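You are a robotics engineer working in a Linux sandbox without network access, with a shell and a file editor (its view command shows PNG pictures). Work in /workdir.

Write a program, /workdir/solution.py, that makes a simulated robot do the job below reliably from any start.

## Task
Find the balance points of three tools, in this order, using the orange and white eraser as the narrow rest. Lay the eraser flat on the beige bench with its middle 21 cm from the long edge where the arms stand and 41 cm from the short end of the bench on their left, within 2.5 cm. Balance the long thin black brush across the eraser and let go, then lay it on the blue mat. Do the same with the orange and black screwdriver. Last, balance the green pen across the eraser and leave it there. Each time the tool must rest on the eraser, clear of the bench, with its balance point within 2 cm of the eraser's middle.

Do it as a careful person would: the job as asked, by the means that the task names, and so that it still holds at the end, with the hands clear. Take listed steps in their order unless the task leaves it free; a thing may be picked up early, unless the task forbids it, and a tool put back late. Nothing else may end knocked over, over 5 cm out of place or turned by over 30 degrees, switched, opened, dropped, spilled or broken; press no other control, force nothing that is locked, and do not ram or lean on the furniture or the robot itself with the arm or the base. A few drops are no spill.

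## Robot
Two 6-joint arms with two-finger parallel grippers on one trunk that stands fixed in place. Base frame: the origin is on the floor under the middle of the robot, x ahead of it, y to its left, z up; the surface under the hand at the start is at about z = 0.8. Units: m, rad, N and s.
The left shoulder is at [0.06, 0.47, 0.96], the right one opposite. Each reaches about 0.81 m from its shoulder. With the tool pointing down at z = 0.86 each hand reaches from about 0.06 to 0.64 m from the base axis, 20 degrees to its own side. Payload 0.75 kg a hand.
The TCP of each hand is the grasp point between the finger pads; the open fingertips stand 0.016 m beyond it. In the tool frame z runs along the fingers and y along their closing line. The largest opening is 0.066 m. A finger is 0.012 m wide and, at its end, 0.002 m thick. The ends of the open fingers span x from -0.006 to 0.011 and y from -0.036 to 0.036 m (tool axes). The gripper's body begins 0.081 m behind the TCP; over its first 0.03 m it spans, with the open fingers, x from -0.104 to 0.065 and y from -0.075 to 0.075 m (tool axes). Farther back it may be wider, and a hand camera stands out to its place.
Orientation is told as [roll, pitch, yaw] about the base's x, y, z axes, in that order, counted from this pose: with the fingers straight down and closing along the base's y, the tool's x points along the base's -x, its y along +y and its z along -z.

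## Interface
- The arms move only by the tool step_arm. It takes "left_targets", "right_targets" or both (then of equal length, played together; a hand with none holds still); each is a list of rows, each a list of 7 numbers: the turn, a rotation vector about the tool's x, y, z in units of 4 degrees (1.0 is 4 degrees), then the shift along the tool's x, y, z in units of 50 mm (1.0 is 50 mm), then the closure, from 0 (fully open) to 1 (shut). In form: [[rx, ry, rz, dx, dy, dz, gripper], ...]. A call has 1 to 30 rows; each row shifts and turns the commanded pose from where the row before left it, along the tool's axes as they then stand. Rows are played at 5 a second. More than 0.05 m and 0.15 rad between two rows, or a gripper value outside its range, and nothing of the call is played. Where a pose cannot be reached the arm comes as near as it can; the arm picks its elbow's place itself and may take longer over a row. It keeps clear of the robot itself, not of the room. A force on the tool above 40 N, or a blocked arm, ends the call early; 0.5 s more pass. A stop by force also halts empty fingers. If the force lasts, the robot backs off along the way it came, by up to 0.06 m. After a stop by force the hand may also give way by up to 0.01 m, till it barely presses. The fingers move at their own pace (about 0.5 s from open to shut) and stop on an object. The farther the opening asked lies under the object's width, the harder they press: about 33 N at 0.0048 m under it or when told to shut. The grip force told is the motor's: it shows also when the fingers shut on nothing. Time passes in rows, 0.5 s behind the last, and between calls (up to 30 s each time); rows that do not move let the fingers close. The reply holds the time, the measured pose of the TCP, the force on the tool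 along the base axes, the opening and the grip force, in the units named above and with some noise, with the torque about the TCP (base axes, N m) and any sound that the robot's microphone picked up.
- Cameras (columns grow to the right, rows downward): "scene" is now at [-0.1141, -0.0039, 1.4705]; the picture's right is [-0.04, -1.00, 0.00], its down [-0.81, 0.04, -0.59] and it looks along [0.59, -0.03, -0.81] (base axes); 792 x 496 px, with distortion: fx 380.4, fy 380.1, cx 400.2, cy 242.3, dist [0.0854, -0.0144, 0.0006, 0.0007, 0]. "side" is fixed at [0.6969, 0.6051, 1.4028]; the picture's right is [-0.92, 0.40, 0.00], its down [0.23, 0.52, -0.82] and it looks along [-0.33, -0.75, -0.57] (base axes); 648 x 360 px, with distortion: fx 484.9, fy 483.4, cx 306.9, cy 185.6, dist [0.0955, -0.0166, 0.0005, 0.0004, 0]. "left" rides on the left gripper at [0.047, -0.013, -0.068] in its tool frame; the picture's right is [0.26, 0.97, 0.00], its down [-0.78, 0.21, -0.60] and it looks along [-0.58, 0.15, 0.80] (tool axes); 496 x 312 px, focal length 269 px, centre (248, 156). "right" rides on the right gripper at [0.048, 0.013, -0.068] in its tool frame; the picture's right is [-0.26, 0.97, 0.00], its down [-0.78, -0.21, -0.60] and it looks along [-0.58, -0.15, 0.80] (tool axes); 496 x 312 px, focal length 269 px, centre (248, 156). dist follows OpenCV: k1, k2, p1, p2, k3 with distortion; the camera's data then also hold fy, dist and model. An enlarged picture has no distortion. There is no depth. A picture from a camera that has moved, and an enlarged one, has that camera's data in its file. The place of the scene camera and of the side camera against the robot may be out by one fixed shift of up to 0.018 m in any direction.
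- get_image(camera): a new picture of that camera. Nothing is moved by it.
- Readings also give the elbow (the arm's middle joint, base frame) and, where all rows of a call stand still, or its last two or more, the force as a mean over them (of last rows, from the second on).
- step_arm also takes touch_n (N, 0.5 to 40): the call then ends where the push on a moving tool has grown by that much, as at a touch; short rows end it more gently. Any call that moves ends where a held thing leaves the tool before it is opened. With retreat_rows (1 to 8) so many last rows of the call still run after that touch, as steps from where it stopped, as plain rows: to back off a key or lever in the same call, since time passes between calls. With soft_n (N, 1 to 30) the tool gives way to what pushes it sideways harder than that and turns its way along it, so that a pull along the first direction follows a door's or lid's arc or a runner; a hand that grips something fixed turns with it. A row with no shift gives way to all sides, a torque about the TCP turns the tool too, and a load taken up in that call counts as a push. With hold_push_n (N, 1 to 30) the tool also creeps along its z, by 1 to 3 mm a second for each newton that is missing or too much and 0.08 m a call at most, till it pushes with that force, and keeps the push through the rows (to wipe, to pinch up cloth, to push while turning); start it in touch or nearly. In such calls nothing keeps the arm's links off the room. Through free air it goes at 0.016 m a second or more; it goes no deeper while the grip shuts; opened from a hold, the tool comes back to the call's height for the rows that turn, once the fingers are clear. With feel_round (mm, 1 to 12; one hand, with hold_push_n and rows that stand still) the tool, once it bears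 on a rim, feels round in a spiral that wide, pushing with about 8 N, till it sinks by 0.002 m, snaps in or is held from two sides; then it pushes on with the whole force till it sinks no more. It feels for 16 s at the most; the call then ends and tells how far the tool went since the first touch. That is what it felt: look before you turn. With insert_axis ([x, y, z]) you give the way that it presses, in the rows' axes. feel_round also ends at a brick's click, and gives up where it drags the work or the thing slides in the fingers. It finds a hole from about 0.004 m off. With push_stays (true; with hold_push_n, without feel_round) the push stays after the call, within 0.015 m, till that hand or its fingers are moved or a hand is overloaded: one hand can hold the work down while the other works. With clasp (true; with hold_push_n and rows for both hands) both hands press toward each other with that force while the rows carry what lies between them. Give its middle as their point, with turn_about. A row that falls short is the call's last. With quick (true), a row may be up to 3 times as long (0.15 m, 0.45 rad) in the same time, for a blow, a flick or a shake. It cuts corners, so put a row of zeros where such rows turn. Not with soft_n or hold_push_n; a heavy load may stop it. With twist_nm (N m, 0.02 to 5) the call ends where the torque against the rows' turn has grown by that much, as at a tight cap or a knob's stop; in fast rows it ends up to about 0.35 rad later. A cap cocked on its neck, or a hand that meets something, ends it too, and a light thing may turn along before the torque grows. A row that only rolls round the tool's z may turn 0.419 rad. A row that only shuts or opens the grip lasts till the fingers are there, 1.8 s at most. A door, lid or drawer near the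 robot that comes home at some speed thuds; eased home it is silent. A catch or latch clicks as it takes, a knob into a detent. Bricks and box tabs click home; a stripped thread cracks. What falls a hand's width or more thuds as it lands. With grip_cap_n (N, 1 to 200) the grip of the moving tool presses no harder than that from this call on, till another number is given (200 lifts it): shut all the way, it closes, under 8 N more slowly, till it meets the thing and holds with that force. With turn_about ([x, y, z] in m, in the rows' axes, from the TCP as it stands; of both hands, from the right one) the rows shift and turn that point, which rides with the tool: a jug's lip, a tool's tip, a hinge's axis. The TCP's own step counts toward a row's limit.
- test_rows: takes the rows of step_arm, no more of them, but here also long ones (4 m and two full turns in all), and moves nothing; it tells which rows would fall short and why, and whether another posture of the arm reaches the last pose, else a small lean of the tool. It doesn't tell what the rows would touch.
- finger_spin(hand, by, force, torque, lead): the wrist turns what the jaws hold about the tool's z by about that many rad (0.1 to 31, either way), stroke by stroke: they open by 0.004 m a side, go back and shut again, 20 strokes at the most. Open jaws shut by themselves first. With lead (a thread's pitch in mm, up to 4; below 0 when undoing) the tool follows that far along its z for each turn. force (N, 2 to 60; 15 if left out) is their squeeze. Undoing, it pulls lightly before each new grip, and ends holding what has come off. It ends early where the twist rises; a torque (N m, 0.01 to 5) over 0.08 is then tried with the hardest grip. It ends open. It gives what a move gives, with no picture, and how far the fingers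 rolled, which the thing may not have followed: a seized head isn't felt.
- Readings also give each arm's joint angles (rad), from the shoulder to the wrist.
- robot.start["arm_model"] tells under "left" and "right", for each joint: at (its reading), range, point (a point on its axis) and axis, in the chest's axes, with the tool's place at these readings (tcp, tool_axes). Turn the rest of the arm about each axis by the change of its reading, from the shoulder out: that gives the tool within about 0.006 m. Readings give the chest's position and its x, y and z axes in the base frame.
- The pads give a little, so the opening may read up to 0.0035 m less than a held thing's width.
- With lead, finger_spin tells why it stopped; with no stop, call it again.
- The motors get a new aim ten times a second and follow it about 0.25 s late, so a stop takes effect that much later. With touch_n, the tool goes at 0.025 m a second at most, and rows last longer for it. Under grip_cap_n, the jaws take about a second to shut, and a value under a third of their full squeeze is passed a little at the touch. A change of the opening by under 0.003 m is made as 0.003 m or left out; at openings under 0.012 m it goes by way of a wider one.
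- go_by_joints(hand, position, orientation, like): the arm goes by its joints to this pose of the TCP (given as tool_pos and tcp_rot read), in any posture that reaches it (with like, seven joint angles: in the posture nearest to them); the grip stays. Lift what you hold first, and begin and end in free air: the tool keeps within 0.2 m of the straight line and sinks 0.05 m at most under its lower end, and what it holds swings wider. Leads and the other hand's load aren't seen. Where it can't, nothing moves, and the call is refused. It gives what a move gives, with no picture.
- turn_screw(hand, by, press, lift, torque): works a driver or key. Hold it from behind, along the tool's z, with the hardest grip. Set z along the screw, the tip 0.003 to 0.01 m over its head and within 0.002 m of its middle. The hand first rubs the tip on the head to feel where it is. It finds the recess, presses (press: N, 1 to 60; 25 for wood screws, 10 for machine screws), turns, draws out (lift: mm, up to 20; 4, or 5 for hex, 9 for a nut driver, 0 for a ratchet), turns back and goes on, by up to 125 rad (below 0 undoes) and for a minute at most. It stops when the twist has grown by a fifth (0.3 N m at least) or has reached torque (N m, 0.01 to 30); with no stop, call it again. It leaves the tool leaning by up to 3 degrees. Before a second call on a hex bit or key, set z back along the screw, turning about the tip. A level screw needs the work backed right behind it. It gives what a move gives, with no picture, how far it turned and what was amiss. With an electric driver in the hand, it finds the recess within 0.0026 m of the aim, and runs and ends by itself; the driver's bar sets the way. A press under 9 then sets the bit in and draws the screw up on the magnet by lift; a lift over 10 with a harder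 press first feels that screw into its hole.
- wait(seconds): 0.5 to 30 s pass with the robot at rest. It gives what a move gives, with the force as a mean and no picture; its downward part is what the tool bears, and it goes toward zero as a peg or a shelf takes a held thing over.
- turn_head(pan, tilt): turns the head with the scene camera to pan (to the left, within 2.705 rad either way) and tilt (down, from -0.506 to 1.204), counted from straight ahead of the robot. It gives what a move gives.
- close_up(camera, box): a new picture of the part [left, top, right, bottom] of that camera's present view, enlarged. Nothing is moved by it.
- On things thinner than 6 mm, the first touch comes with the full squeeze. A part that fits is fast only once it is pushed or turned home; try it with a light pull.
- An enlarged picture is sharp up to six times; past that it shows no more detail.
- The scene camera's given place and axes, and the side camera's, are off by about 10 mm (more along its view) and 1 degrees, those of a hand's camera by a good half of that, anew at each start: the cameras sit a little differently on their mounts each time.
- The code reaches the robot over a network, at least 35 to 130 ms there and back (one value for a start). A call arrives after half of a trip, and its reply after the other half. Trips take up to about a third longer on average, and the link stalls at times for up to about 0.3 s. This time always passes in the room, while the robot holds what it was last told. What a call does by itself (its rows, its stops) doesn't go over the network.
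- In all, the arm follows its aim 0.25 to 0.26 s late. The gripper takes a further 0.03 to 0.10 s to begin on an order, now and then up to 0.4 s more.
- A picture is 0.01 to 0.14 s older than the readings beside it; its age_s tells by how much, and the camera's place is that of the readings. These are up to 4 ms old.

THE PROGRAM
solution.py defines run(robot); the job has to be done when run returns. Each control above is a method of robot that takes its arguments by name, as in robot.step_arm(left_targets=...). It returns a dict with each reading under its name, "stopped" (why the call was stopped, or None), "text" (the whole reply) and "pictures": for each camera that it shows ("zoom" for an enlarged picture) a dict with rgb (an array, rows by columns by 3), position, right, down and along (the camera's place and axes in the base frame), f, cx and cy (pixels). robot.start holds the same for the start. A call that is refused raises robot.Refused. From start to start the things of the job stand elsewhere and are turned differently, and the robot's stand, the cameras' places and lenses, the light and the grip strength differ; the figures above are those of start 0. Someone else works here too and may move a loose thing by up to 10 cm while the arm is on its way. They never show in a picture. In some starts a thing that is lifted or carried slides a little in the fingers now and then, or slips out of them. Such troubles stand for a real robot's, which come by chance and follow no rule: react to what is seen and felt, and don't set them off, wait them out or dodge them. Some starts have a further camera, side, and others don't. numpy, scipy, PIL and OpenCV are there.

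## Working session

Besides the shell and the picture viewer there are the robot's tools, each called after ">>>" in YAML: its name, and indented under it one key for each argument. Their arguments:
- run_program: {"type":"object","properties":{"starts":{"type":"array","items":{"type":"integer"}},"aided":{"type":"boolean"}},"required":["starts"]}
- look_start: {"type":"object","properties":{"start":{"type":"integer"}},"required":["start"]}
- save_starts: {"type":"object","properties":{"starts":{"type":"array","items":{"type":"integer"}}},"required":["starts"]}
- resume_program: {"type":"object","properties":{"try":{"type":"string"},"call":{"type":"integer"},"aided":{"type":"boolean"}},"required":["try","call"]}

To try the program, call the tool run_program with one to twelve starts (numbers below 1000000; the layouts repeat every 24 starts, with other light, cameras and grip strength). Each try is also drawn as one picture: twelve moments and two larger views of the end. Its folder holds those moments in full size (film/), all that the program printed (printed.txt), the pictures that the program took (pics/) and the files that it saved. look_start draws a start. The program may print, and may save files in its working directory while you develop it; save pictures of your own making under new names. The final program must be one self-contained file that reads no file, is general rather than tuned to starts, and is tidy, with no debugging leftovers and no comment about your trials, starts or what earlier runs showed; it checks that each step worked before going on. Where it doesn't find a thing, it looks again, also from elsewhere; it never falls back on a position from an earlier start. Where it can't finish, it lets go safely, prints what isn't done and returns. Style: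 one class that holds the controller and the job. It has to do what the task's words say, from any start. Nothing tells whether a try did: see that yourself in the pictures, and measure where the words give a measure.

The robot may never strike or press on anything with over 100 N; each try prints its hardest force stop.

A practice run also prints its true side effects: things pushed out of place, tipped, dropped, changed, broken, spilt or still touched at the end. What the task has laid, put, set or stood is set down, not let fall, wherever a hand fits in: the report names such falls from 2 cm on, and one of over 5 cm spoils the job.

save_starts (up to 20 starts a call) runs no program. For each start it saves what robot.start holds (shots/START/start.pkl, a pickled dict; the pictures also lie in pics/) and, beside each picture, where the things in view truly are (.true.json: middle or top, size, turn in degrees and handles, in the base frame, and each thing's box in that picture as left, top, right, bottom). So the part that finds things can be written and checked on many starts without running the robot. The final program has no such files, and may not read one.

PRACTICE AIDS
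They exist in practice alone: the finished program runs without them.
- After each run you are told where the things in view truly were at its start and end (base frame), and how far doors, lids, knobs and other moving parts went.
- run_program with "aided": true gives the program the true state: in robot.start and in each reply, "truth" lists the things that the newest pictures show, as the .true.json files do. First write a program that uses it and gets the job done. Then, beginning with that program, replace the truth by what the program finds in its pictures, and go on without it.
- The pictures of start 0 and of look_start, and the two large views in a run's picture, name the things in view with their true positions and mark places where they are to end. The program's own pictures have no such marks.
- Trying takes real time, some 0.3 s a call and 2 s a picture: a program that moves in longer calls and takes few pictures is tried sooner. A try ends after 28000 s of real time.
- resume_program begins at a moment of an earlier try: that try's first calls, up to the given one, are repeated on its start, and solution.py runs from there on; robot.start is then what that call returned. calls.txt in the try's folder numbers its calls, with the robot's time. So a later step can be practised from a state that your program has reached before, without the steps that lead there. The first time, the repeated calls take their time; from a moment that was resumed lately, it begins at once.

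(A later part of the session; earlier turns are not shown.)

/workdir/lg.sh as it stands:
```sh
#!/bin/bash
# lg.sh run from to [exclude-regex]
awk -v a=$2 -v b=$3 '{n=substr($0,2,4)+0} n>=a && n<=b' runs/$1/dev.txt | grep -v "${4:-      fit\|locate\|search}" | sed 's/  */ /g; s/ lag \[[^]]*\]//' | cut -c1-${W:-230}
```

```bash
cd /workdir && ls runs | tail -12 && cat x_notes.py mont.py && cat runs/007_start3/printed.txt && W=200 ./lg.sh 007_start0 0 170
```

```text
004_start3
004_start8
005_start0
005_start1
005_start2
005_start3
006_start0
006_start1
006_start3
007_start0
007_start3
007_start7
DevJob.NOTES=True
import sys, cv2, numpy as np
def mont(ims, cols=2, w=None):
    if w: ims=[cv2.resize(i,(w,int(i.shape[0]*w/i.shape[1])),interpolation=cv2.INTER_AREA if w<i.shape[1] else cv2.INTER_CUBIC) for i in ims]
    H=max(i.shape[0] for i in ims); W=max(i.shape[1] for i in ims)
    rows=(len(ims)+cols-1)//cols
    out=np.zeros((rows*H,cols*W,3),np.uint8)
    for k,i in enumerate(ims):
        if i.ndim==2: i=np.dstack([i]*3)
        out[k//cols*H:k//cols*H+i.shape[0],k%cols*W:k%cols*W+i.shape[1]]=i
    return out
if __name__=='__main__':
    out,cols,w=sys.argv[1],int(sys.argv[2]),int(sys.argv[3])
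    ims=[]
    for f in sys.argv[4:]:
        i=cv2.imread(f)
        if w: i=cv2.resize(i,(w,int(i.shape[0]*w/i.shape[1])),interpolation=cv2.INTER_AREA if w<i.shape[1] else cv2.INTER_CUBIC)
        cv2.putText(i,'/'.join(f.split('/')[-3::2]),(3,12),0,0.42,(0,0,255),1); ims.append(i)
    cv2.imwrite(out,mont(ims,cols))
The brush balances +8 mm from its middle toward its tip.
BAL brush True under 12.6 pitch -0.2 eraser at [-6.5 -0.8] true [-7.  -1.1] tilt 0 [0.812, 0.821]
The screwdriver tipped; trying a point nearer its low end.
BAL screwdriver False under -0.0 pitch -9.9 eraser at [-40.8   5.6] true [-43.   4.] tilt 6 [0.797, 0.849]
The screwdriver tipped; trying a point nearer its low end.
BAL screwdriver False under -0.2 pitch -10.0 eraser at [-30.6   1.4] true [-34.  -1.] tilt 6 [0.797, 0.849]
The screwdriver tipped; trying a point nearer its low end.
BAL screwdriver False under 1.6 pitch -12.8 eraser at [-22.9  -2.1] true [-27.    1.5] tilt 7 [0.797, 0.852]
The screwdriver balances -16 mm from its middle toward its tip.
BAL screwdriver True under 9.2 pitch -0.6 eraser at [-17.9   8.3] true [-17.9   9.5] tilt 22 [0.801, 0.854]
The pen balances +0 mm from its middle toward its tip.
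BAL pen True under 12.9 pitch -0.0 eraser at [-0.2  0.7] true [0. 2.] tilt 36 [0.808, 0.824]
Done: the brush and the screwdriver lie on the mat, and the pen is balanced.
[ 0 0] SURVEY
[ 1 4] move left by [-78.1 401.9 19. ] err [-0.7 -0.8 0.4] [ 0.9 -0.7 -0.1] tips 233.8 F[11.2, -2.1, 3.5] w65.9
[ 2 7] move right by [ -53.9 -385.7 -30.7] err [ 0.6 -1.2 1.3] [-0.5 -0.8 -0. ] tips 234.9 F[-8.7, 5.4, -6.7] w65.9
[ 8 10] find screwdriver 0.74 [0.3 0.2]
[ 9 10] look scene screwdriver [313.9 211.4 814.8] h-179.9 p-0.1 ERR [-7.1 13.4 -0.2] h0.1 tilt 0 [0.8, 0.831]
[ 9 10] find pen 0.81 [ 0.4 -0.2]
[ 10 10] look scene pen [ 445.9 -210.8 805. ] h179.7 p0.2 ERR [ 4.9 19.2 -0. ] h-0.3 tilt 0 [0.8, 0.81]
[ 10 10] find brush 0.74 [ 0.4 -0. ]
[ 11 10] look scene brush [403.6 -2.4 804.3] h-179.7 p0.1 ERR [ 2.6 15.6 0.3] h0.3 tilt 0 [0.8, 0.809]
[ 11 10] find eraser 0.80 [ 0.3 -0. ]
[ 12 10] look scene eraser [280.7 -47.2 806. ] h180.0 p0.1 ERR [ 3.7 15.8 0. ] h-0.0 tilt 0 [0.8, 0.812]
[ 12 10] find mat 0.94 [ 0.7 -0.1]
[ 13 10] look scene mat [662.9 -95.1 801.2] h80.1 p-0.0 ERR [ 0.9 15.9 0.2] h0.1 tilt 0 [0.8, 0.803] (old)
[ 13 10] bench [254.9 321.4 800. ] h0.1 p-0.0 ERR [-0.1 11.4 -0. ] h0.1 tilt 0 None
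[ 13 10] plan eraser->bench cost 0.6 right at [13. 0. 9.9] way -1.0 tilt 0 open 50 goal [420.4 -88.4 806.2] h-180 q [[1.33, -0.0, 1.02, 1.13], [1.08, -0.0, 1.13, 0.83]] (0.0s)
[ 14 19] move right by [ -45.2 505.2 -131.8] err [3. 0.7 8.1] [-0.7 -1. -0.1] tips 111.6 F[-5.4, -17.7, -3.4] w65.9
[ 15 19] look right eraser [285.5 -64.8 805.9] h179.6 p0.2 ERR [ 8.5 -1.8 -0.1] h-0.4 tilt 0 [0.8, 0.812]
[ 15 19] plan eraser->bench cost 0.5 right at [-3. 0. 9.9] way -1.0 tilt 0 open 50 goal [ 426.9 -106.2 806.2] h180 q [[1.36, -0.0, 1.01, 1.07], [1.07, -0.0, 1.14, 0.78]] (0.0s)
[ 16 20] move right by [ 16.3 -26.1 -7.9] err [-2.5 3.3 4.7] [-0.7 -0.6 0. ] tips 108.2 F[7.6, 18.1, -1.5] w65.9
[ 17 20] look right eraser [284.6 -64.9 805.8] h179.5 p0.2 ERR [ 7.6 -1.9 -0.2] h-0.5 tilt 0 [0.8, 0.812]
[ 18 22] move right by [ 52.2 -3.8 -54.6] err [-0.9 4. 10.2] [-1. -0.6 -0. ] tips 64.3 F[-9.5, -14.4, 1.5] w65.9
[ 20 24] look right eraser [284.7 -65. 805.8] h179.6 p0.3 ERR [ 7.7 -2. -0.2] h-0.4 tilt 0 [0.8, 0.812]
[ 21 26] move right by [ -0. -4.9 -46.5] err [4.6 1.7 9. ] [-1.4 -0.4 0.4] tips 28.2 F[0.7, 3.1, 6.8] w49.9
[ 22 27] move right by [-4.6 -1.7 -9. ] err [2.2 1.4 7.3] [-0.5 -0.8 0.1] tips 26.9 F[-0.2, -2.2, 3.8] w49.9
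[ 23 28] move right by [-2.2 -1.4 -7.3] err [ 0. 0.5 -0.3] [-0.1 -0.1 0.1] tips 19.6 F[-1.2, -3.0, 3.4] w49.9
[ 24 28] look right eraser [284.7 -65. 805.8] h179.5 p0.2 ERR [ 7.7 -2. -0.2] h-0.5 tilt 0 [0.8, 0.812]
[ 25 30] move right by [ 0.2 -0.1 -14.8] err [1.6 4.9 9. ] [-1.1 -0.4 0.1] tips 13.1 F[1.3, 3.4, 5.9] w49.9
[ 26 31] move right by [-1.6 -4.9 -9. ] err [3.2 4. 7.7] [-1. -0.8 -0.3] tips 11.8 F[-2.5, -3.9, 3.5] w49.9
[ 27 32] move right by [-3.2 -4. -7.7] err [2.3 3.3 7.6] [-0.7 -0.6 -0.2] tips 11.9 F[-1.5, -2.7, 3.1] w49.9
[ 28 33] move right by [-2.3 -3.3 -7.6] err [2.2 3.4 7.5] [-0.8 -0.6 0.2] tips 11.8 F[2.9, 4.2, 5.0] w49.9
[ 29 34] move right by [-2.2 -3.4 -7.5] err [2.3 4.3 7.6] [-1. -0.7 0.2] tips 11.8 F[-3.8, -6.8, 2.8] w49.9
[ 30 36] move right by [-2.3 -4.3 -8.6] err [1.2 3.5 7.3] [-1.1 -0.4 0.1] tips 10.4 F[3.3, 4.3, 4.8] w49.9
[ 31 37] move right by [-1.2 -3.5 -7.3] err [1.6 1.5 6.8] [-0.7 -0.6 -0.1] tips 10.1 F[-0.9, 0.6, 2.9] w49.9
[ 32 38] move right by [-1.6 -1.5 -6.8] err [ 0.2 -0.9 -0.3] [ 0.3 -0. -0. ] tips 3.3 F[-1.6, -4.0, 3.5] w49.9
[ 33 39] move right by [-0.2 0.9 -2.5] err [-0.5 -0.2 0.6] [0.1 0.3 0. ] tips 1.4 F[0.6, 3.5, 9.5] w50.3
[ 34 40] move right by [ 0.5 0.2 -2.5] err [-0.2 0.1 2.5] [ 0.2 -0.1 0.3] tips 1.5 F[-1.4, -1.1, 13.6] w50.7
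[ 35 41] move right by [ 0.2 -0.1 -2.5] err [0. 0.3 2.7] [ 0. -0.1 0.3] tips 1.7 F[-2.1, -0.6, 21.1] w51.5
[ 37 42] pre-grip right w49.9 g0.4 tips 1.6 F[2.5, 2.3, -3.8] eraser [284.7 -65. 805.8] h179.5 p0.2 ERR [ 7.7 -2. -0.2] h-0.5 tilt 0 [0.8, 0.812] TRUE [0.277, -0.063, 0.806] 180.0 eraser [0.277, -0.06
[ 39 44] gripped right w21.1 g17.7 tips 1.6 F[1.1, 1.7, -0.6] eraser [284.8 -64.8 805.8] h179.1 p0.2 ERR [ 7.8 -1.8 -0.2] h-0.9 tilt 0 [0.8, 0.812] inhand [ 3. 0. 11.9] [ 0. -0.3] TRUE [0.277, -0.063,
[ 40 46] move right by [ 0. 0. 16.] err [1.6 3.4 5.9] [-0.7 -0.5 0.1] tips 23.4 F[-0.3, -0.7, -10.3] w21.1
[ 41 46] look right eraser [286.9 -61.7 827.6] h179.3 p-0.7 ERR [ 7.9 -1.7 -0.4] h-0.7 tilt 1 [0.822, 0.834] inhand [ 2.7 -0.3 12. ] [-0.1 0.1]
[ 42 46] look scene eraser [286.9 -61.6 827.7] h179.2 p-0.6 ERR [ 7.9 -1.6 -0.3] h-0.8 tilt 1 [0.822, 0.834] inhand [ 2.7 -0.3 11.9] [-0.1 0.1]
[ 43 47] move right by [ 0.1 0.1 -3.6] err [0.4 5.1 8.2] [-1.2 -0.4 -0.6] tips 28.0 F[-9.6, -14.4, 0.1] w21.1
[ 44 50] move right by [139.5 -49.7 -8.2] err [0.3 5.6 8.4] [-1.1 -0.6 -0.1] tips 28.1 F[-16.7, -15.3, -0.4] w21.1
[ 45 50] look right eraser [ 426. -100. 829.4] h179.8 p-0.6 ERR [ 7. -1. -2.6] h-0.2 tilt 1 [0.826, 0.839] inhand [ 3. -0.3 11.7] [-0. 0.]
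[ 46 50] look scene eraser [ 426.5 -102.1 832.9] h-180.0 p0.1 ERR [ 7.5 -3.1 0.9] h0.0 tilt 1 [0.826, 0.839] inhand [ 3. -0.3 11.5] [ 0. -0.2]
[ 47 52] move right by [ 0.3 -4.8 -22.7] err [3.1 2.9 9. ] [-1. -0.5 0.1] tips 14.4 F[2.9, 4.0, 5.4] w21.1
[ 48 53] move right by [-3.1 -2.9 -9. ] err [3.9 2.2 8.2] [-0.7 -1. 0.2] tips 13.6 F[-1.2, -1.9, 2.5] w21.1
[ 49 54] move right by [-3.9 -2.2 -8.2] err [2.9 3.1 8.5] [-0.9 -0.8 0.3] tips 13.9 F[-4.5, -4.0, 2.5] w21.1
[ 50 55] move right by [-2.9 -3.1 -8.5] err [1.9 3.1 6.5] [-0.8 -0.4 0.1] tips 12.0 F[-9.0, -9.4, 3.6] w21.1
[ 51 56] move right by [-1.9 -3.1 -6.5] err [1.5 1.8 2.5] [-0.3 -0.3 -0. ] tips 8.1 F[3.0, 1.7, 4.7] w21.1
[ 52 57] move right by [-1.5 -1.8 -2.5] err [-1.2 -1.2 -1.1] [ 0.2 0.2 -0.1] tips 4.6 F[4.7, 3.7, 3.2] w21.1
[ 53 58] move right by [ 1.2 1.2 -2.5] err [1.5 1.5 3.4] [-0.4 -0.4 -0.1] tips 5.4 F[-15.1, -13.4, 2.5] w21.1
[ 54 59] move right by [-1.5 -1.5 -2.5] err [ 0.1 -1. -1.1] [ 0.5 0.1 -0. ] tips 1.9 F[-11.0, -10.7, 1.8] w21.1
[ 55 60] move right by [-0.1 1. -2.5] err [0.5 0.5 2.3] [ 0.1 -0.1 -0.2] tips 1.7 F[-3.4, -2.6, 7.1] w21.1
[ 56 61] move right by [-0.5 -0.5 -2.5] err [1. 0.8 2.3] [-0.4 -0.2 -0.1] tips 1.5 F[9.8, 9.5, 12.8] w21.1
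[ 58 62] set right w21.1 g17.6 tips 2.8 F[-6.0, -7.0, -6.3] eraser [ 428.5 -104.5 807.5] h179.8 p-0.4 ERR [ 7.5 -3.5 0.5] h-0.2 tilt 1 [0.801, 0.814] inhand [ 3. -0.3 11.5] [ 0. -0.2] TRUE [0.421, -0.
[ 60 64] loosed right w26.9 g0.1 tips 2.8 F[6.1, 6.0, -3.6] eraser [ 428.5 -104.5 806.1] h179.8 p0.0 ERR [ 7.5 -2.5 0.1] h0.8 tilt 0 [0.8, 0.812] TRUE [0.421, -0.102, 0.806] 179.0 eraser [0.421, -0.10
[ 62 65] opened right w49.9 g0.1 tips 2.7 F[-6.5, -5.6, -5.9] eraser [ 428.5 -104.5 806.1] h179.8 p0.0 ERR [ 7.5 -2.5 0.1] h0.8 tilt 0 [0.8, 0.812] TRUE [0.421, -0.102, 0.806] 179.0 eraser [0.421, -0.
[ 63 67] move right by [ 0. 0. 40.] err [2.7 2. 6.8] [-0.5 -0.6 -0.3] tips 49.1 F[-1.4, -0.8, -9.2] w49.9
[ 64 68] move right by [-2.7 -2. 54.3] err [1. 0.9 9.9] [-0.8 -0.8 -0.1] tips 113.2 F[-1.6, -0.3, -10.0] w49.9
[ 65 70] move right by [-51. -0.6 -9.9] err [0.7 1.1 6.8] [-1. -0.8 0.1] tips 109.9 F[13.3, 14.4, -2.6] w49.9
[ 68 72] look right eraser [ 429.8 -104.8 806. ] h179.1 p0.1 ERR [ 8.8 -2.8 -0. ] h0.1 tilt 0 [0.8, 0.812]
[ 69 72] look scene eraser [ 429.7 -104.8 805.9] h179.1 p0.1 ERR [ 8.7 -2.8 -0.1] h0.1 tilt 0 [0.8, 0.812]
[ 69 72] plan brush->eraser cost 1.4 right at [32. 0. 12.7] way -1.0 tilt 10 open 42 goal [429.8 -96.8 816.6] h-91 q [[0.99, -0.16, 1.07, 1.08], [1.29, 0.16, 0.95, -0.95]] (0.0s)
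[ 70 74] move right by [-55.6 82. -6.9] err [3.3 2.5 6. ] [-0.7 -0.6 0. ] tips 108.4 F[-10.1, -19.8, -2.8] w65.9
[ 71 74] look right brush [409.4 -20.1 804.6] h179.6 p0.3 ERR [ 8.4 -2.1 0.6] h-0.4 tilt 0 [0.8, 0.809]
[ 72 76] move right by [ 47.1 -3.3 -54.6] err [2.5 1.2 8.9] [-0.7 -0.8 0.1] tips 63.7 F[-12.9, -18.8, -0.8] w65.9
[ 74 78] look right brush [409.7 -20.1 804.5] h179.6 p0.3 ERR [ 8.7 -2.1 0.5] h-0.4 tilt 0 [0.8, 0.809]
[ 75 80] move right by [ -2.7 -1.8 -46.7] err [2.5 3.4 9.9] [-0.9 -0.5 0.4] tips 26.5 F[2.2, 4.7, 5.4] w42.1
[ 76 81] move right by [-2.5 -3.4 -9.9] err [2.6 3.1 6.9] [-0.9 -0.6 0.3] tips 23.5 F[2.5, 5.0, 5.1] w42.1
[ 77 82] move right by [-2.6 -3.1 -6.9] err [ 0.2 -0.4 0.3] [ 0.1 0.1 -0.2] tips 17.4 F[-3.1, -4.2, 2.9] w42.1
[ 78 82] look right brush [409.6 -20.2 804.6] h179.6 p0.3 ERR [ 8.6 -2.2 0.6] h-0.4 tilt 0 [0.8, 0.809]
[ 79 84] move right by [ -0.7 0.2 -11.9] err [2.3 2.8 9.3] [-0.8 -0.6 0.2] tips 14.3 F[2.3, 3.5, 5.4] w42.1
[ 80 85] move right by [-2.3 -2.8 -9.3] err [2.3 3.4 7.6] [-0.8 -0.8 0.3] tips 12.6 F[-4.8, -7.7, 2.8] w42.1
[ 81 86] move right by [-2.3 -3.4 -7.6] err [0.8 2.6 5.6] [-0.5 -0.2 -0.2] tips 10.8 F[-9.6, -13.2, 1.7] w42.1
[ 82 87] move right by [-0.8 -2.6 -5.6] err [1.3 1.8 1.6] [-0.4 -0.4 -0.2] tips 6.9 F[-3.3, -5.6, 3.7] w42.1
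[ 83 88] move right by [-1.3 -1.8 -1.6] err [-1.4 -1.8 -0.6] [0.6 0.3 0.2] tips 4.6 F[1.9, 4.4, 5.0] w42.1
[ 84 89] move right by [ 1.4 1.8 -0.4] err [-0.7 -0.3 0.5] [ 0.2 0.1 -0.1] tips 4.8 F[-2.0, -1.1, 4.1] w42.1
[ 85 90] move right by [ 0.7 0.3 -2.5] err [0.2 1.2 1.2] [-0.3 -0.2 -0.1] tips 3.6 F[-1.3, -0.5, 5.3] w42.1
[ 86 91] move right by [-0.2 -1.2 -2.5] err [0.3 0.6 1. ] [-0.1 -0. -0.1] tips 2.1 F[-10.4, -15.7, 3.2] w42.1
[ 87 92] move right by [-0.3 -0.6 -2.5] err [0.3 0.6 2.5] [-0.2 -0. 0. ] tips 2.1 F[-0.2, 0.8, 6.7] w42.1
[ 88 93] move right by [-0.3 -0.6 -2.5] err [0.5 0.8 2.5] [-0.2 -0.2 0. ] tips 2.0 F[5.2, 9.1, 13.3] w42.5
[ 90 94] pre-grip right w42.1 g0.0 tips 4.9 F[-4.5, -8.8, -4.9] brush [409.6 -20.2 804.6] h179.6 p0.3 ERR [ 8.6 -2.2 0.6] h-0.4 tilt 0 [0.8, 0.809] TRUE [0.401, -0.018, 0.804] 180.0 eraser [0.421, -0.
[ 92 97] gripped right w13.3 g19.3 tips 5.1 F[3.4, 4.7, -0.3] brush [409.6 -17.2 804.7] h179.6 p0.3 ERR [ 8.6 -0.2 -0.3] h0.6 tilt 0 [0.8, 0.809] inhand [-26.9 0. 22.6] [ -0. -10.2] TRUE [0.401, -0.01
[ 93 98] move right by [ 0. 0. 16.] err [3.4 4.1 6.4] [-0.5 -0.5 -0.2] tips 27.3 F[-0.7, -0.6, -9.3] w13.3
[ 94 98] look right brush [413.5 -13.6 827.6] h179.0 p-0.8 ERR [ 8.5 -1.6 0.6] h0.0 tilt 1 [0.822, 0.833] inhand [-27.2 -0.5 22.4] [ 0.7 -9.7]
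[ 95 98] look scene brush [413.7 -13.7 827.8] h179.0 p-0.8 ERR [ 8.7 -1.7 0.8] h0.0 tilt 1 [0.822, 0.833] inhand [-27.2 -0.5 22.4] [ 0.7 -9.8]
[ 96 100] move right by [0.2 0.3 3.2] err [1.1 3.7 8.2] [-0.7 -0.5 0.2] tips 39.0 F[-14.7, -21.0, -1.3] w13.3
[ 97 105] move right by [ 44.9 -118.1 -8.2] err [2.4 3.2 7.4] [ 0.4 -0.8 0. ] tips 38.2 F[12.9, 12.6, -5.2] w13.3
[ 98 105] look right brush [433.4 -94.5 837.7] h-90.5 p-0.6 ERR [ 9.4 -2.5 -1.3] h0.5 tilt 1 [0.833, 0.844] inhand [-27.1 -0.6 22.5] [ 0.7 -9.9]
[ 98 105] look right eraser [ 429.9 -104.3 806. ] h179.0 p0.1 ERR [ 8.9 -2.3 0. ] h-0.0 tilt 0 [0.8, 0.812]
[ 99 105] look scene brush [433.4 -94.1 838.1] h-90.7 p-0.9 ERR [ 9.4 -2.1 -0.9] h0.3 tilt 1 [0.833, 0.844] inhand [-27.4 -0.6 22.4] [ 0.7 -9.6]
[ 99 105] look scene eraser [ 429.6 -104.3 806.1] h178.9 p0.1 ERR [ 8.6 -2.3 0.1] h-0.1 tilt 0 [0.8, 0.812]
[100 107] move right by [ -3.6 -1.8 -15. ] err [3.9 2.4 7.9] [ 1. -0.7 0. ] tips 30.7 F[2.5, 1.5, 6.3] w13.3
[101 108] move right by [-3.9 -2.4 -7.9] err [3.2 2.8 6.9] [ 0.8 -0.8 -0.1] tips 29.7 F[-1.3, -0.9, 3.8] w13.3
[102 109] move right by [-3.2 -2.8 -6.9] err [2.1 1.8 6.5] [ 0.4 -0.4 -0.2] tips 29.3 F[-3.0, -2.3, 2.8] w13.3
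[103 110] move right by [-2.1 -1.8 -6.5] err [0.5 1. 2.1] [ 0.2 -0.2 -0.2] tips 25.0 F[2.9, 2.3, 5.6] w13.3
[104 111] move right by [-0.5 -1. -2.1] err [-0.7 -0.1 -0.2] [ 0.1 -0.1 -0.1] tips 22.7 F[-2.6, -3.1, 2.1] w13.3
[105 111] look right brush [429.1 -96.6 822.3] h-91.0 p0.3 ERR [ 9.1 -2.6 0.3] h0.0 tilt 1 [0.817, 0.827] inhand [-27.1 -0.6 22.5] [ 0.6 -10. ]
[105 111] look right MISSED eraser [ 429.6 -104.3 806.1] h178.9 p0.1 ERR [ 8.6 -2.3 0.1] h-0.1 tilt 0 [0.8, 0.812]
[106 111] look scene brush [428.9 -96.2 822. ] h-91.0 p0.1 ERR [ 8.9 -2.2 -0. ] h-0.0 tilt 1 [0.817, 0.827] inhand [-27.2 -0.6 22.6] [ 0.6 -9.9]
[106 111] look scene eraser [ 429.6 -104.2 806. ] h178.9 p0.2 ERR [ 8.6 -2.2 0. ] h-0.1 tilt 0 [0.8, 0.812]
[107 113] move right by [ 0.8 0. -2.5] err [-2.3 -0.1 -2.4] [-0.6 0.4 -0.1] tips 17.5 F[-8.6, -5.2, 3.9] w13.3
[108 114] move right by [2.3 0.1 2.4] err [ 3. -0. 4.8] [ 0.7 -0.8 0. ] tips 24.6 F[15.0, 14.2, -3.9] w13.3
[109 115] move right by [-3. 0. -4.8] err [4. 0.5 6.7] [ 0.9 -0.5 0. ] tips 26.6 F[-14.0, -12.1, -1.1] w13.3
[110 116] move right by [-4. -0.5 -6.7] err [1.3 0.8 3.5] [ 0.2 -0.1 -0.1] tips 23.5 F[2.5, 0.8, 5.2] w13.3
[111 117] move right by [-1.3 -0.8 -3.5] err [-0.4 0.9 0.8] [-0. -0.2 -0.1] tips 20.8 F[2.7, 2.1, 5.9] w13.3
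[112 117] over right w13.3 g19.1 tips 20.8 F[2.7, 2.1, 5.9] brush [429.3 -95.1 820.5] h-91.0 p-0.2 ERR [ 9.3 -2.1 -0.5] h0.0 tilt 0 [0.816, 0.825] inhand [-27.2 -0.6 22.6] [ 0.6 -9.9] TRUE [0.42, -0.0
[113 118] move right by [ 0.4 -0.9 -3.8] err [-0.5 1.2 -0.9] [-0.3 -0.1 -0.1] tips 16.1 F[-0.2, -0.9, 5.4] w13.3
[115 119] set right w13.3 g19.1 tips 17.3 F[-4.8, -4.2, -5.2] brush [429.9 -94.2 817. ] h-91.0 p-0.2 ERR [ 8.9 -2.2 -1. ] h0.0 tilt 0 [0.813, 0.822] inhand [-27.2 -0.6 22.6] [ 0.6 -9.9] TRUE [0.421, -
[117 120] loosed right w19.1 g0.1 tips 17.3 F[-0.8, -1.4, -4.6] brush [429.9 -94.2 814.4] h-91.0 p0.0 ERR [10.9 -3.2 -1.6] h-1.0 tilt 5 [0.804, 0.828] TRUE [0.419, -0.091, 0.816] -90.0 eraser [0.421, 
[119 122] opened right w42.1 g0.1 tips 17.3 F[0.0, -1.5, -5.3] brush [429.9 -94.2 814.4] h-91.0 p0.0 ERR [ 5.9 -11.2 -0.6] h-1.0 tilt 8 [0.8, 0.83] TRUE [0.424, -0.083, 0.815] -90.0 eraser [0.421, -0.
[120 124] move right by [ 0. 0. 40.] err [2.3 1.6 6.8] [ 0.8 -0.6 -0.1] tips 63.9 F[-1.0, -1.5, -9.1] w42.1
[121 125] move right by [-2.3 -1.6 38.7] err [0.3 1. 8.8] [ 0.8 -0.9 -0. ] tips 111.3 F[-0.8, -0.1, -9.2] w42.1
[122 126] move right by [ -0.6 -51. -8.8] err [0.3 1.2 6.5] [ 0.9 -0.9 -0.2] tips 109.0 F[17.0, 12.6, -0.3] w42.1
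[125 131] look right brush [452.4 -77.2 813.9] h-89.9 p7.2 ERR [ 7.4 -2.2 -0.1] h0.1 tilt 7 [0.8, 0.828]
[125 131] look right eraser [ 428. -104.5 806.1] h179.7 p0.2 ERR [ 7. -1.5 0.1] h0.7 tilt 0 [0.8, 0.812]
[126 131] look scene brush [453.2 -77.3 814.6] h-90.0 p7.1 ERR [ 8.2 -2.3 0.6] h-0.0 tilt 7 [0.8, 0.828]
[126 131] look scene eraser [ 428.8 -104.1 806.1] h179.3 p0.2 ERR [ 7.8 -1.1 0.1] h0.3 tilt 0 [0.8, 0.812]
[126 131] BAL brush False under 0.8 pitch 7.1 eraser at [ 25.5 -24.3] true [ 28. -24.] tilt 7 [0.8, 0.828]
[126 131] plan brush->eraser cost 3.3 right at [-22.1 0. 13.4] way -1.0 tilt 25 open 42 goal [ 428.8 -104.1 816.6] h-91 q [[0.99, 0.28, 0.99, -0.97], [1.31, 0.48, 0.78, -1.17]] (0.0s)
[127 133] move right by [24.3 70.5 -6.9] err [3.5 1. 8.6] [ 0.9 -0.7 -0.1] tips 110.4 F[-16.7, -12.5, -2.9] w65.9
[128 133] look right brush [452.5 -77.4 815. ] h-90.0 p7.1 ERR [ 7.5 -2.4 1. ] h0.0 tilt 7 [0.8, 0.828]
[129 135] move right by [ -3.6 48.4 -47.4] err [4.4 1.2 9. ] [ 0.7 -0.7 -0.4] tips 71.4 F[-16.8, -15.2, -0.9] w65.9
[131 137] look right brush [452.6 -77.4 814.9] h-90.0 p7.2 ERR [ 7.6 -2.4 0.9] h0.0 tilt 7 [0.8, 0.828]
[132 140] move right by [ -5. -2. -47.7] err [1.5 4.7 8.7] [ 0.6 -0.7 -0.6] tips 33.0 F[1.8, 1.2, 6.0] w42.1
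[133 141] move right by [-1.5 -4.7 -8.7] err [1.2 2.9 5.4] [ 0.5 -0.7 -0.3] tips 29.8 F[4.7, 5.2, 4.6] w42.1
[134 142] move right by [-1.2 -2.9 -5.4] err [-1.1 -1.1 0.4] [-0.2 0.2 0.1] tips 25.0 F[-13.2, -10.8, 1.1] w42.1
[135 143] move right by [ 1.1 1.1 -0.4] err [1. 0.6 2.7] [ 0.2 -0.2 -0.2] tips 27.3 F[-16.3, -13.8, 2.5] w42.1
[136 144] move right by [-1. -0.6 -2.7] err [1.2 0.6 1.4] [ 0.2 -0.2 -0. ] tips 25.9 F[-2.0, -2.5, 4.4] w42.1
[137 144] look right brush [452.7 -77.3 814.9] h-89.9 p7.1 ERR [ 7.7 -2.3 0.9] h0.1 tilt 7 [0.8, 0.828]
[138 145] move right by [ -1.1 0.3 -13.4] err [3. 1.5 9.2] [ 0.8 -0.9 -0.1] tips 21.7 F[3.0, 3.1, 5.7] w42.1
[139 146] move right by [-3. -1.5 -9.2] err [1.6 0.2 5.2] [ 0.3 -0.2 0.1] tips 17.9 F[-15.0, -13.7, 1.7] w42.1
[140 148] move right by [-1.6 -0.2 -5.2] err [1.8 0.3 2.1] [ 0.3 -0.2 -0.2] tips 14.7 F[0.3, -0.7, 5.2] w42.1
[141 148] move right by [-1.8 -0.3 -2.1] err [1.2 0.6 0. ] [ 0.1 -0.2 -0. ] tips 12.8 F[-0.7, -2.5, 3.5] w42.1
[142 150] move right by [-1.2 -0.6 -6. ] err [-0.5 0.8 2.4] [-0.2 0.1 -0.1] tips 9.1 F[3.7, 2.5, 5.4] w42.1
[143 150] move right by [ 0.5 -0.8 -2.4] err [-1.1 -0.5 -2.6] [0. 0.1 0. ] tips 4.2 F[5.2, 4.0, 4.3] w42.1
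[144 152] move right by [1.1 0.5 2.6] err [0.1 2.4 2.3] [-0. -0.2 -0.4] tips 9.1 F[-15.2, -13.3, 0.0] w42.1
[145 153] move right by [-0.1 -2.4 -2.3] err [0.5 1.4 1.4] [-0.1 -0.2 -0.1] tips 8.1 F[12.7, 11.0, 1.0] w42.1
[146 154] move right by [-0.5 -1.4 -1.4] err [0.8 0.3 1.3] [0.3 0. 0. ] tips 8.1 F[19.9, 18.5, -5.7] w42.1
[147 154] pre-grip right w42.1 g0.1 tips 8.1 F[19.9, 18.5, -5.7] brush [452.7 -77.3 814.9] h-89.9 p7.1 ERR [ 7.7 -2.3 0.9] h0.1 tilt 7 [0.8, 0.828] TRUE [0.445, -0.075, 0.814] -90.0 eraser [0.421, -0.
[149 156] gripped right w13.3 g18.7 tips 8.1 F[8.6, 9.4, -0.5] brush [453. -77.8 814.8] h-90.2 p7.0 ERR [ 8. -2.8 0.8] h-0.2 tilt 7 [0.8, 0.828] inhand [26.1 0. 3.1] [ 0. -24.2] TRUE [0.445, -0.075, 0
[150 157] move right by [ 0. 0. 16.] err [2.9 2.8 5.9] [ 0.5 -0.4 -0.2] tips 29.9 F[-0.9, -0.9, -8.9] w13.3
[151 157] look right brush [456.6 -73.4 835.3] h-89.6 p5.5 ERR [ 8.6 -1.4 -0.7] h0.4 tilt 6 [0.823, 0.849] inhand [25.2 -0.6 4.6] [ -0.5 -23.2]
[152 157] look scene brush [456.8 -74.3 836.3] h-89.4 p5.4 ERR [ 8.8 -2.3 0.3] h0.6 tilt 6 [0.823, 0.85] inhand [25.5 -0.5 4.3] [ -0.5 -23.1]
[153 159] move right by [ 0.2 -1.2 -3.4] err [3.1 3.5 7. ] [ 0.5 -0.4 -0. ] tips 34.2 F[15.9, 13.1, -5.2] w13.3
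[154 161] move right by [-30.6 -33.3 -7. ] err [2.8 3. 7. ] [ 0.6 -0.7 -0.6] tips 34.1 F[16.2, 14.4, -5.1] w13.3
[155 161] look right brush [ 432.6 -100.3 836.4] h-90.7 p-0.8 ERR [ 9.6 -1.3 -1.6] h0.3 tilt 0 [0.833, 0.843] inhand [25.1 -0.7 5.1] [ -0.6 -22.9]
[155 161] look right eraser [ 428.6 -103.9 806.2] h179.0 p0.2 ERR [ 7.6 -0.9 0.2] h0.0 tilt 0 [0.8, 0.812]
[156 161] look scene brush [ 432.3 -101.4 837.1] h-90.8 p-0.1 ERR [ 9.3 -2.4 -0.9] h0.2 tilt 0 [0.833, 0.843] inhand [25.7 -0.6 4.3] [ -0.5 -23.3]
[156 161] look scene eraser [ 428.6 -104.2 806.3] h178.9 p0.2 ERR [ 7.6 -1.2 0.3] h-0.1 tilt 0 [0.8, 0.812]
[157 162] move right by [ -3.5 -2.8 -14.5] err [ 3.1 2.9 10.1] [ 0.6 -1. -0.2] tips 29.1 F[3.3, 2.4, 5.3] w13.3
[158 164] move right by [ -3.1 -2.9 -10.1] err [3.3 2. 8.5] [ 0.7 -0.6 -0.5] tips 27.5 F[-2.6, -1.6, 4.7] w13.3
[159 165] move right by [-3.3 -2. -8.5] err [3.7 2.1 7.9] [ 1. -0.6 -0.1] tips 26.9 F[4.5, 3.8, 4.7] w13.3
[160 166] move right by [-3.7 -2.1 -7.9] err [1.9 2.1 7.6] [ 0.6 -0.5 -0.2] tips 26.7 F[-7.2, -5.8, 2.4] w13.3
[161 167] move right by [-1.9 -2.1 -7.6] err [1.4 2.8 7. ] [ 0.4 -0.7 -0.2] tips 26.0 F[-9.5, -7.9, 3.2] w13.3
[162 167] look right brush [ 430.3 -100.8 828.3] h-91.1 p-0.9 ERR [ 9.3 -0.8 -0.7] h-0.1 tilt 0 [0.825, 0.834] inhand [25.3 -0.7 5. ] [ -0.6 -23. ]
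[162 167] look right eraser [ 428.5 -104.2 806.3] h179.0 p0.2 ERR [ 7.5 -1.2 0.3] h-0.0 tilt 0 [0.8, 0.812]
[163 167] look scene brush [ 430.1 -101.7 828.7] h-91.2 p-0.5 ERR [ 9.1 -1.7 -0.3] h-0.2 tilt 0 [0.825, 0.834] inhand [25.8 -0.6 4.4] [ -0.6 -23.2]
[163 167] look scene eraser [ 428.5 -104.4 806.3] h178.9 p0.2 ERR [ 7.5 -1.4 0.3] h-0.1 tilt 0 [0.8, 0.812]
[164 169] move right by [-1.5 -2.6 -9.3] err [2.5 1.3 8.9] [ 0.5 -0.5 -0.3] tips 25.0 F[-3.0, -2.0, 4.6] w13.3
[165 170] move right by [-2.5 -1.3 -8.9] err [3.1 2.1 8.6] [ 0.6 -0.9 -0.1] tips 24.7 F[1.8, 0.6, 5.1] w13.3
[166 171] move right by [-3.1 -2.1 -8.6] err [2.9 1.8 8. ] [ 0.8 -0.6 -0.2] tips 24.1 F[0.5, -0.2, 4.2] w13.3
[167 172] move right by [-2.9 -1.8 -8. ] err [2.7 2.7 8.5] [ 0.8 -0.8 -0.4] tips 24.5 F[1.6, 1.4, 4.4] w13.3
[168 174] move right by [-2.7 -2.7 -8.5] err [1. 1.9 7.5] [ 0.2 -0.5 -0.3] tips 23.6 F[-5.7, -5.0, 2.4] w13.3
[169 174] over right w13.3 g18.8 tips 23.6 F[-5.7, -5.0, 2.4] brush [ 429.6 -102.3 826.9] h-90.9 p-0.5 ERR [ 8.6 -2.3 -1.1] h0.1 tilt 0 [0.823, 0.833] inhand [25.8 -0.6 4.4] [ -0.6 -23.2] TRUE [0.421,
[170 175] move right by [ -1. -1.9 -10.5] err [0.9 0.1 1.1] [ 0.2 -0. -0.2] tips 14.3 F[1.6, 1.0, 5.3] w13.3
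```

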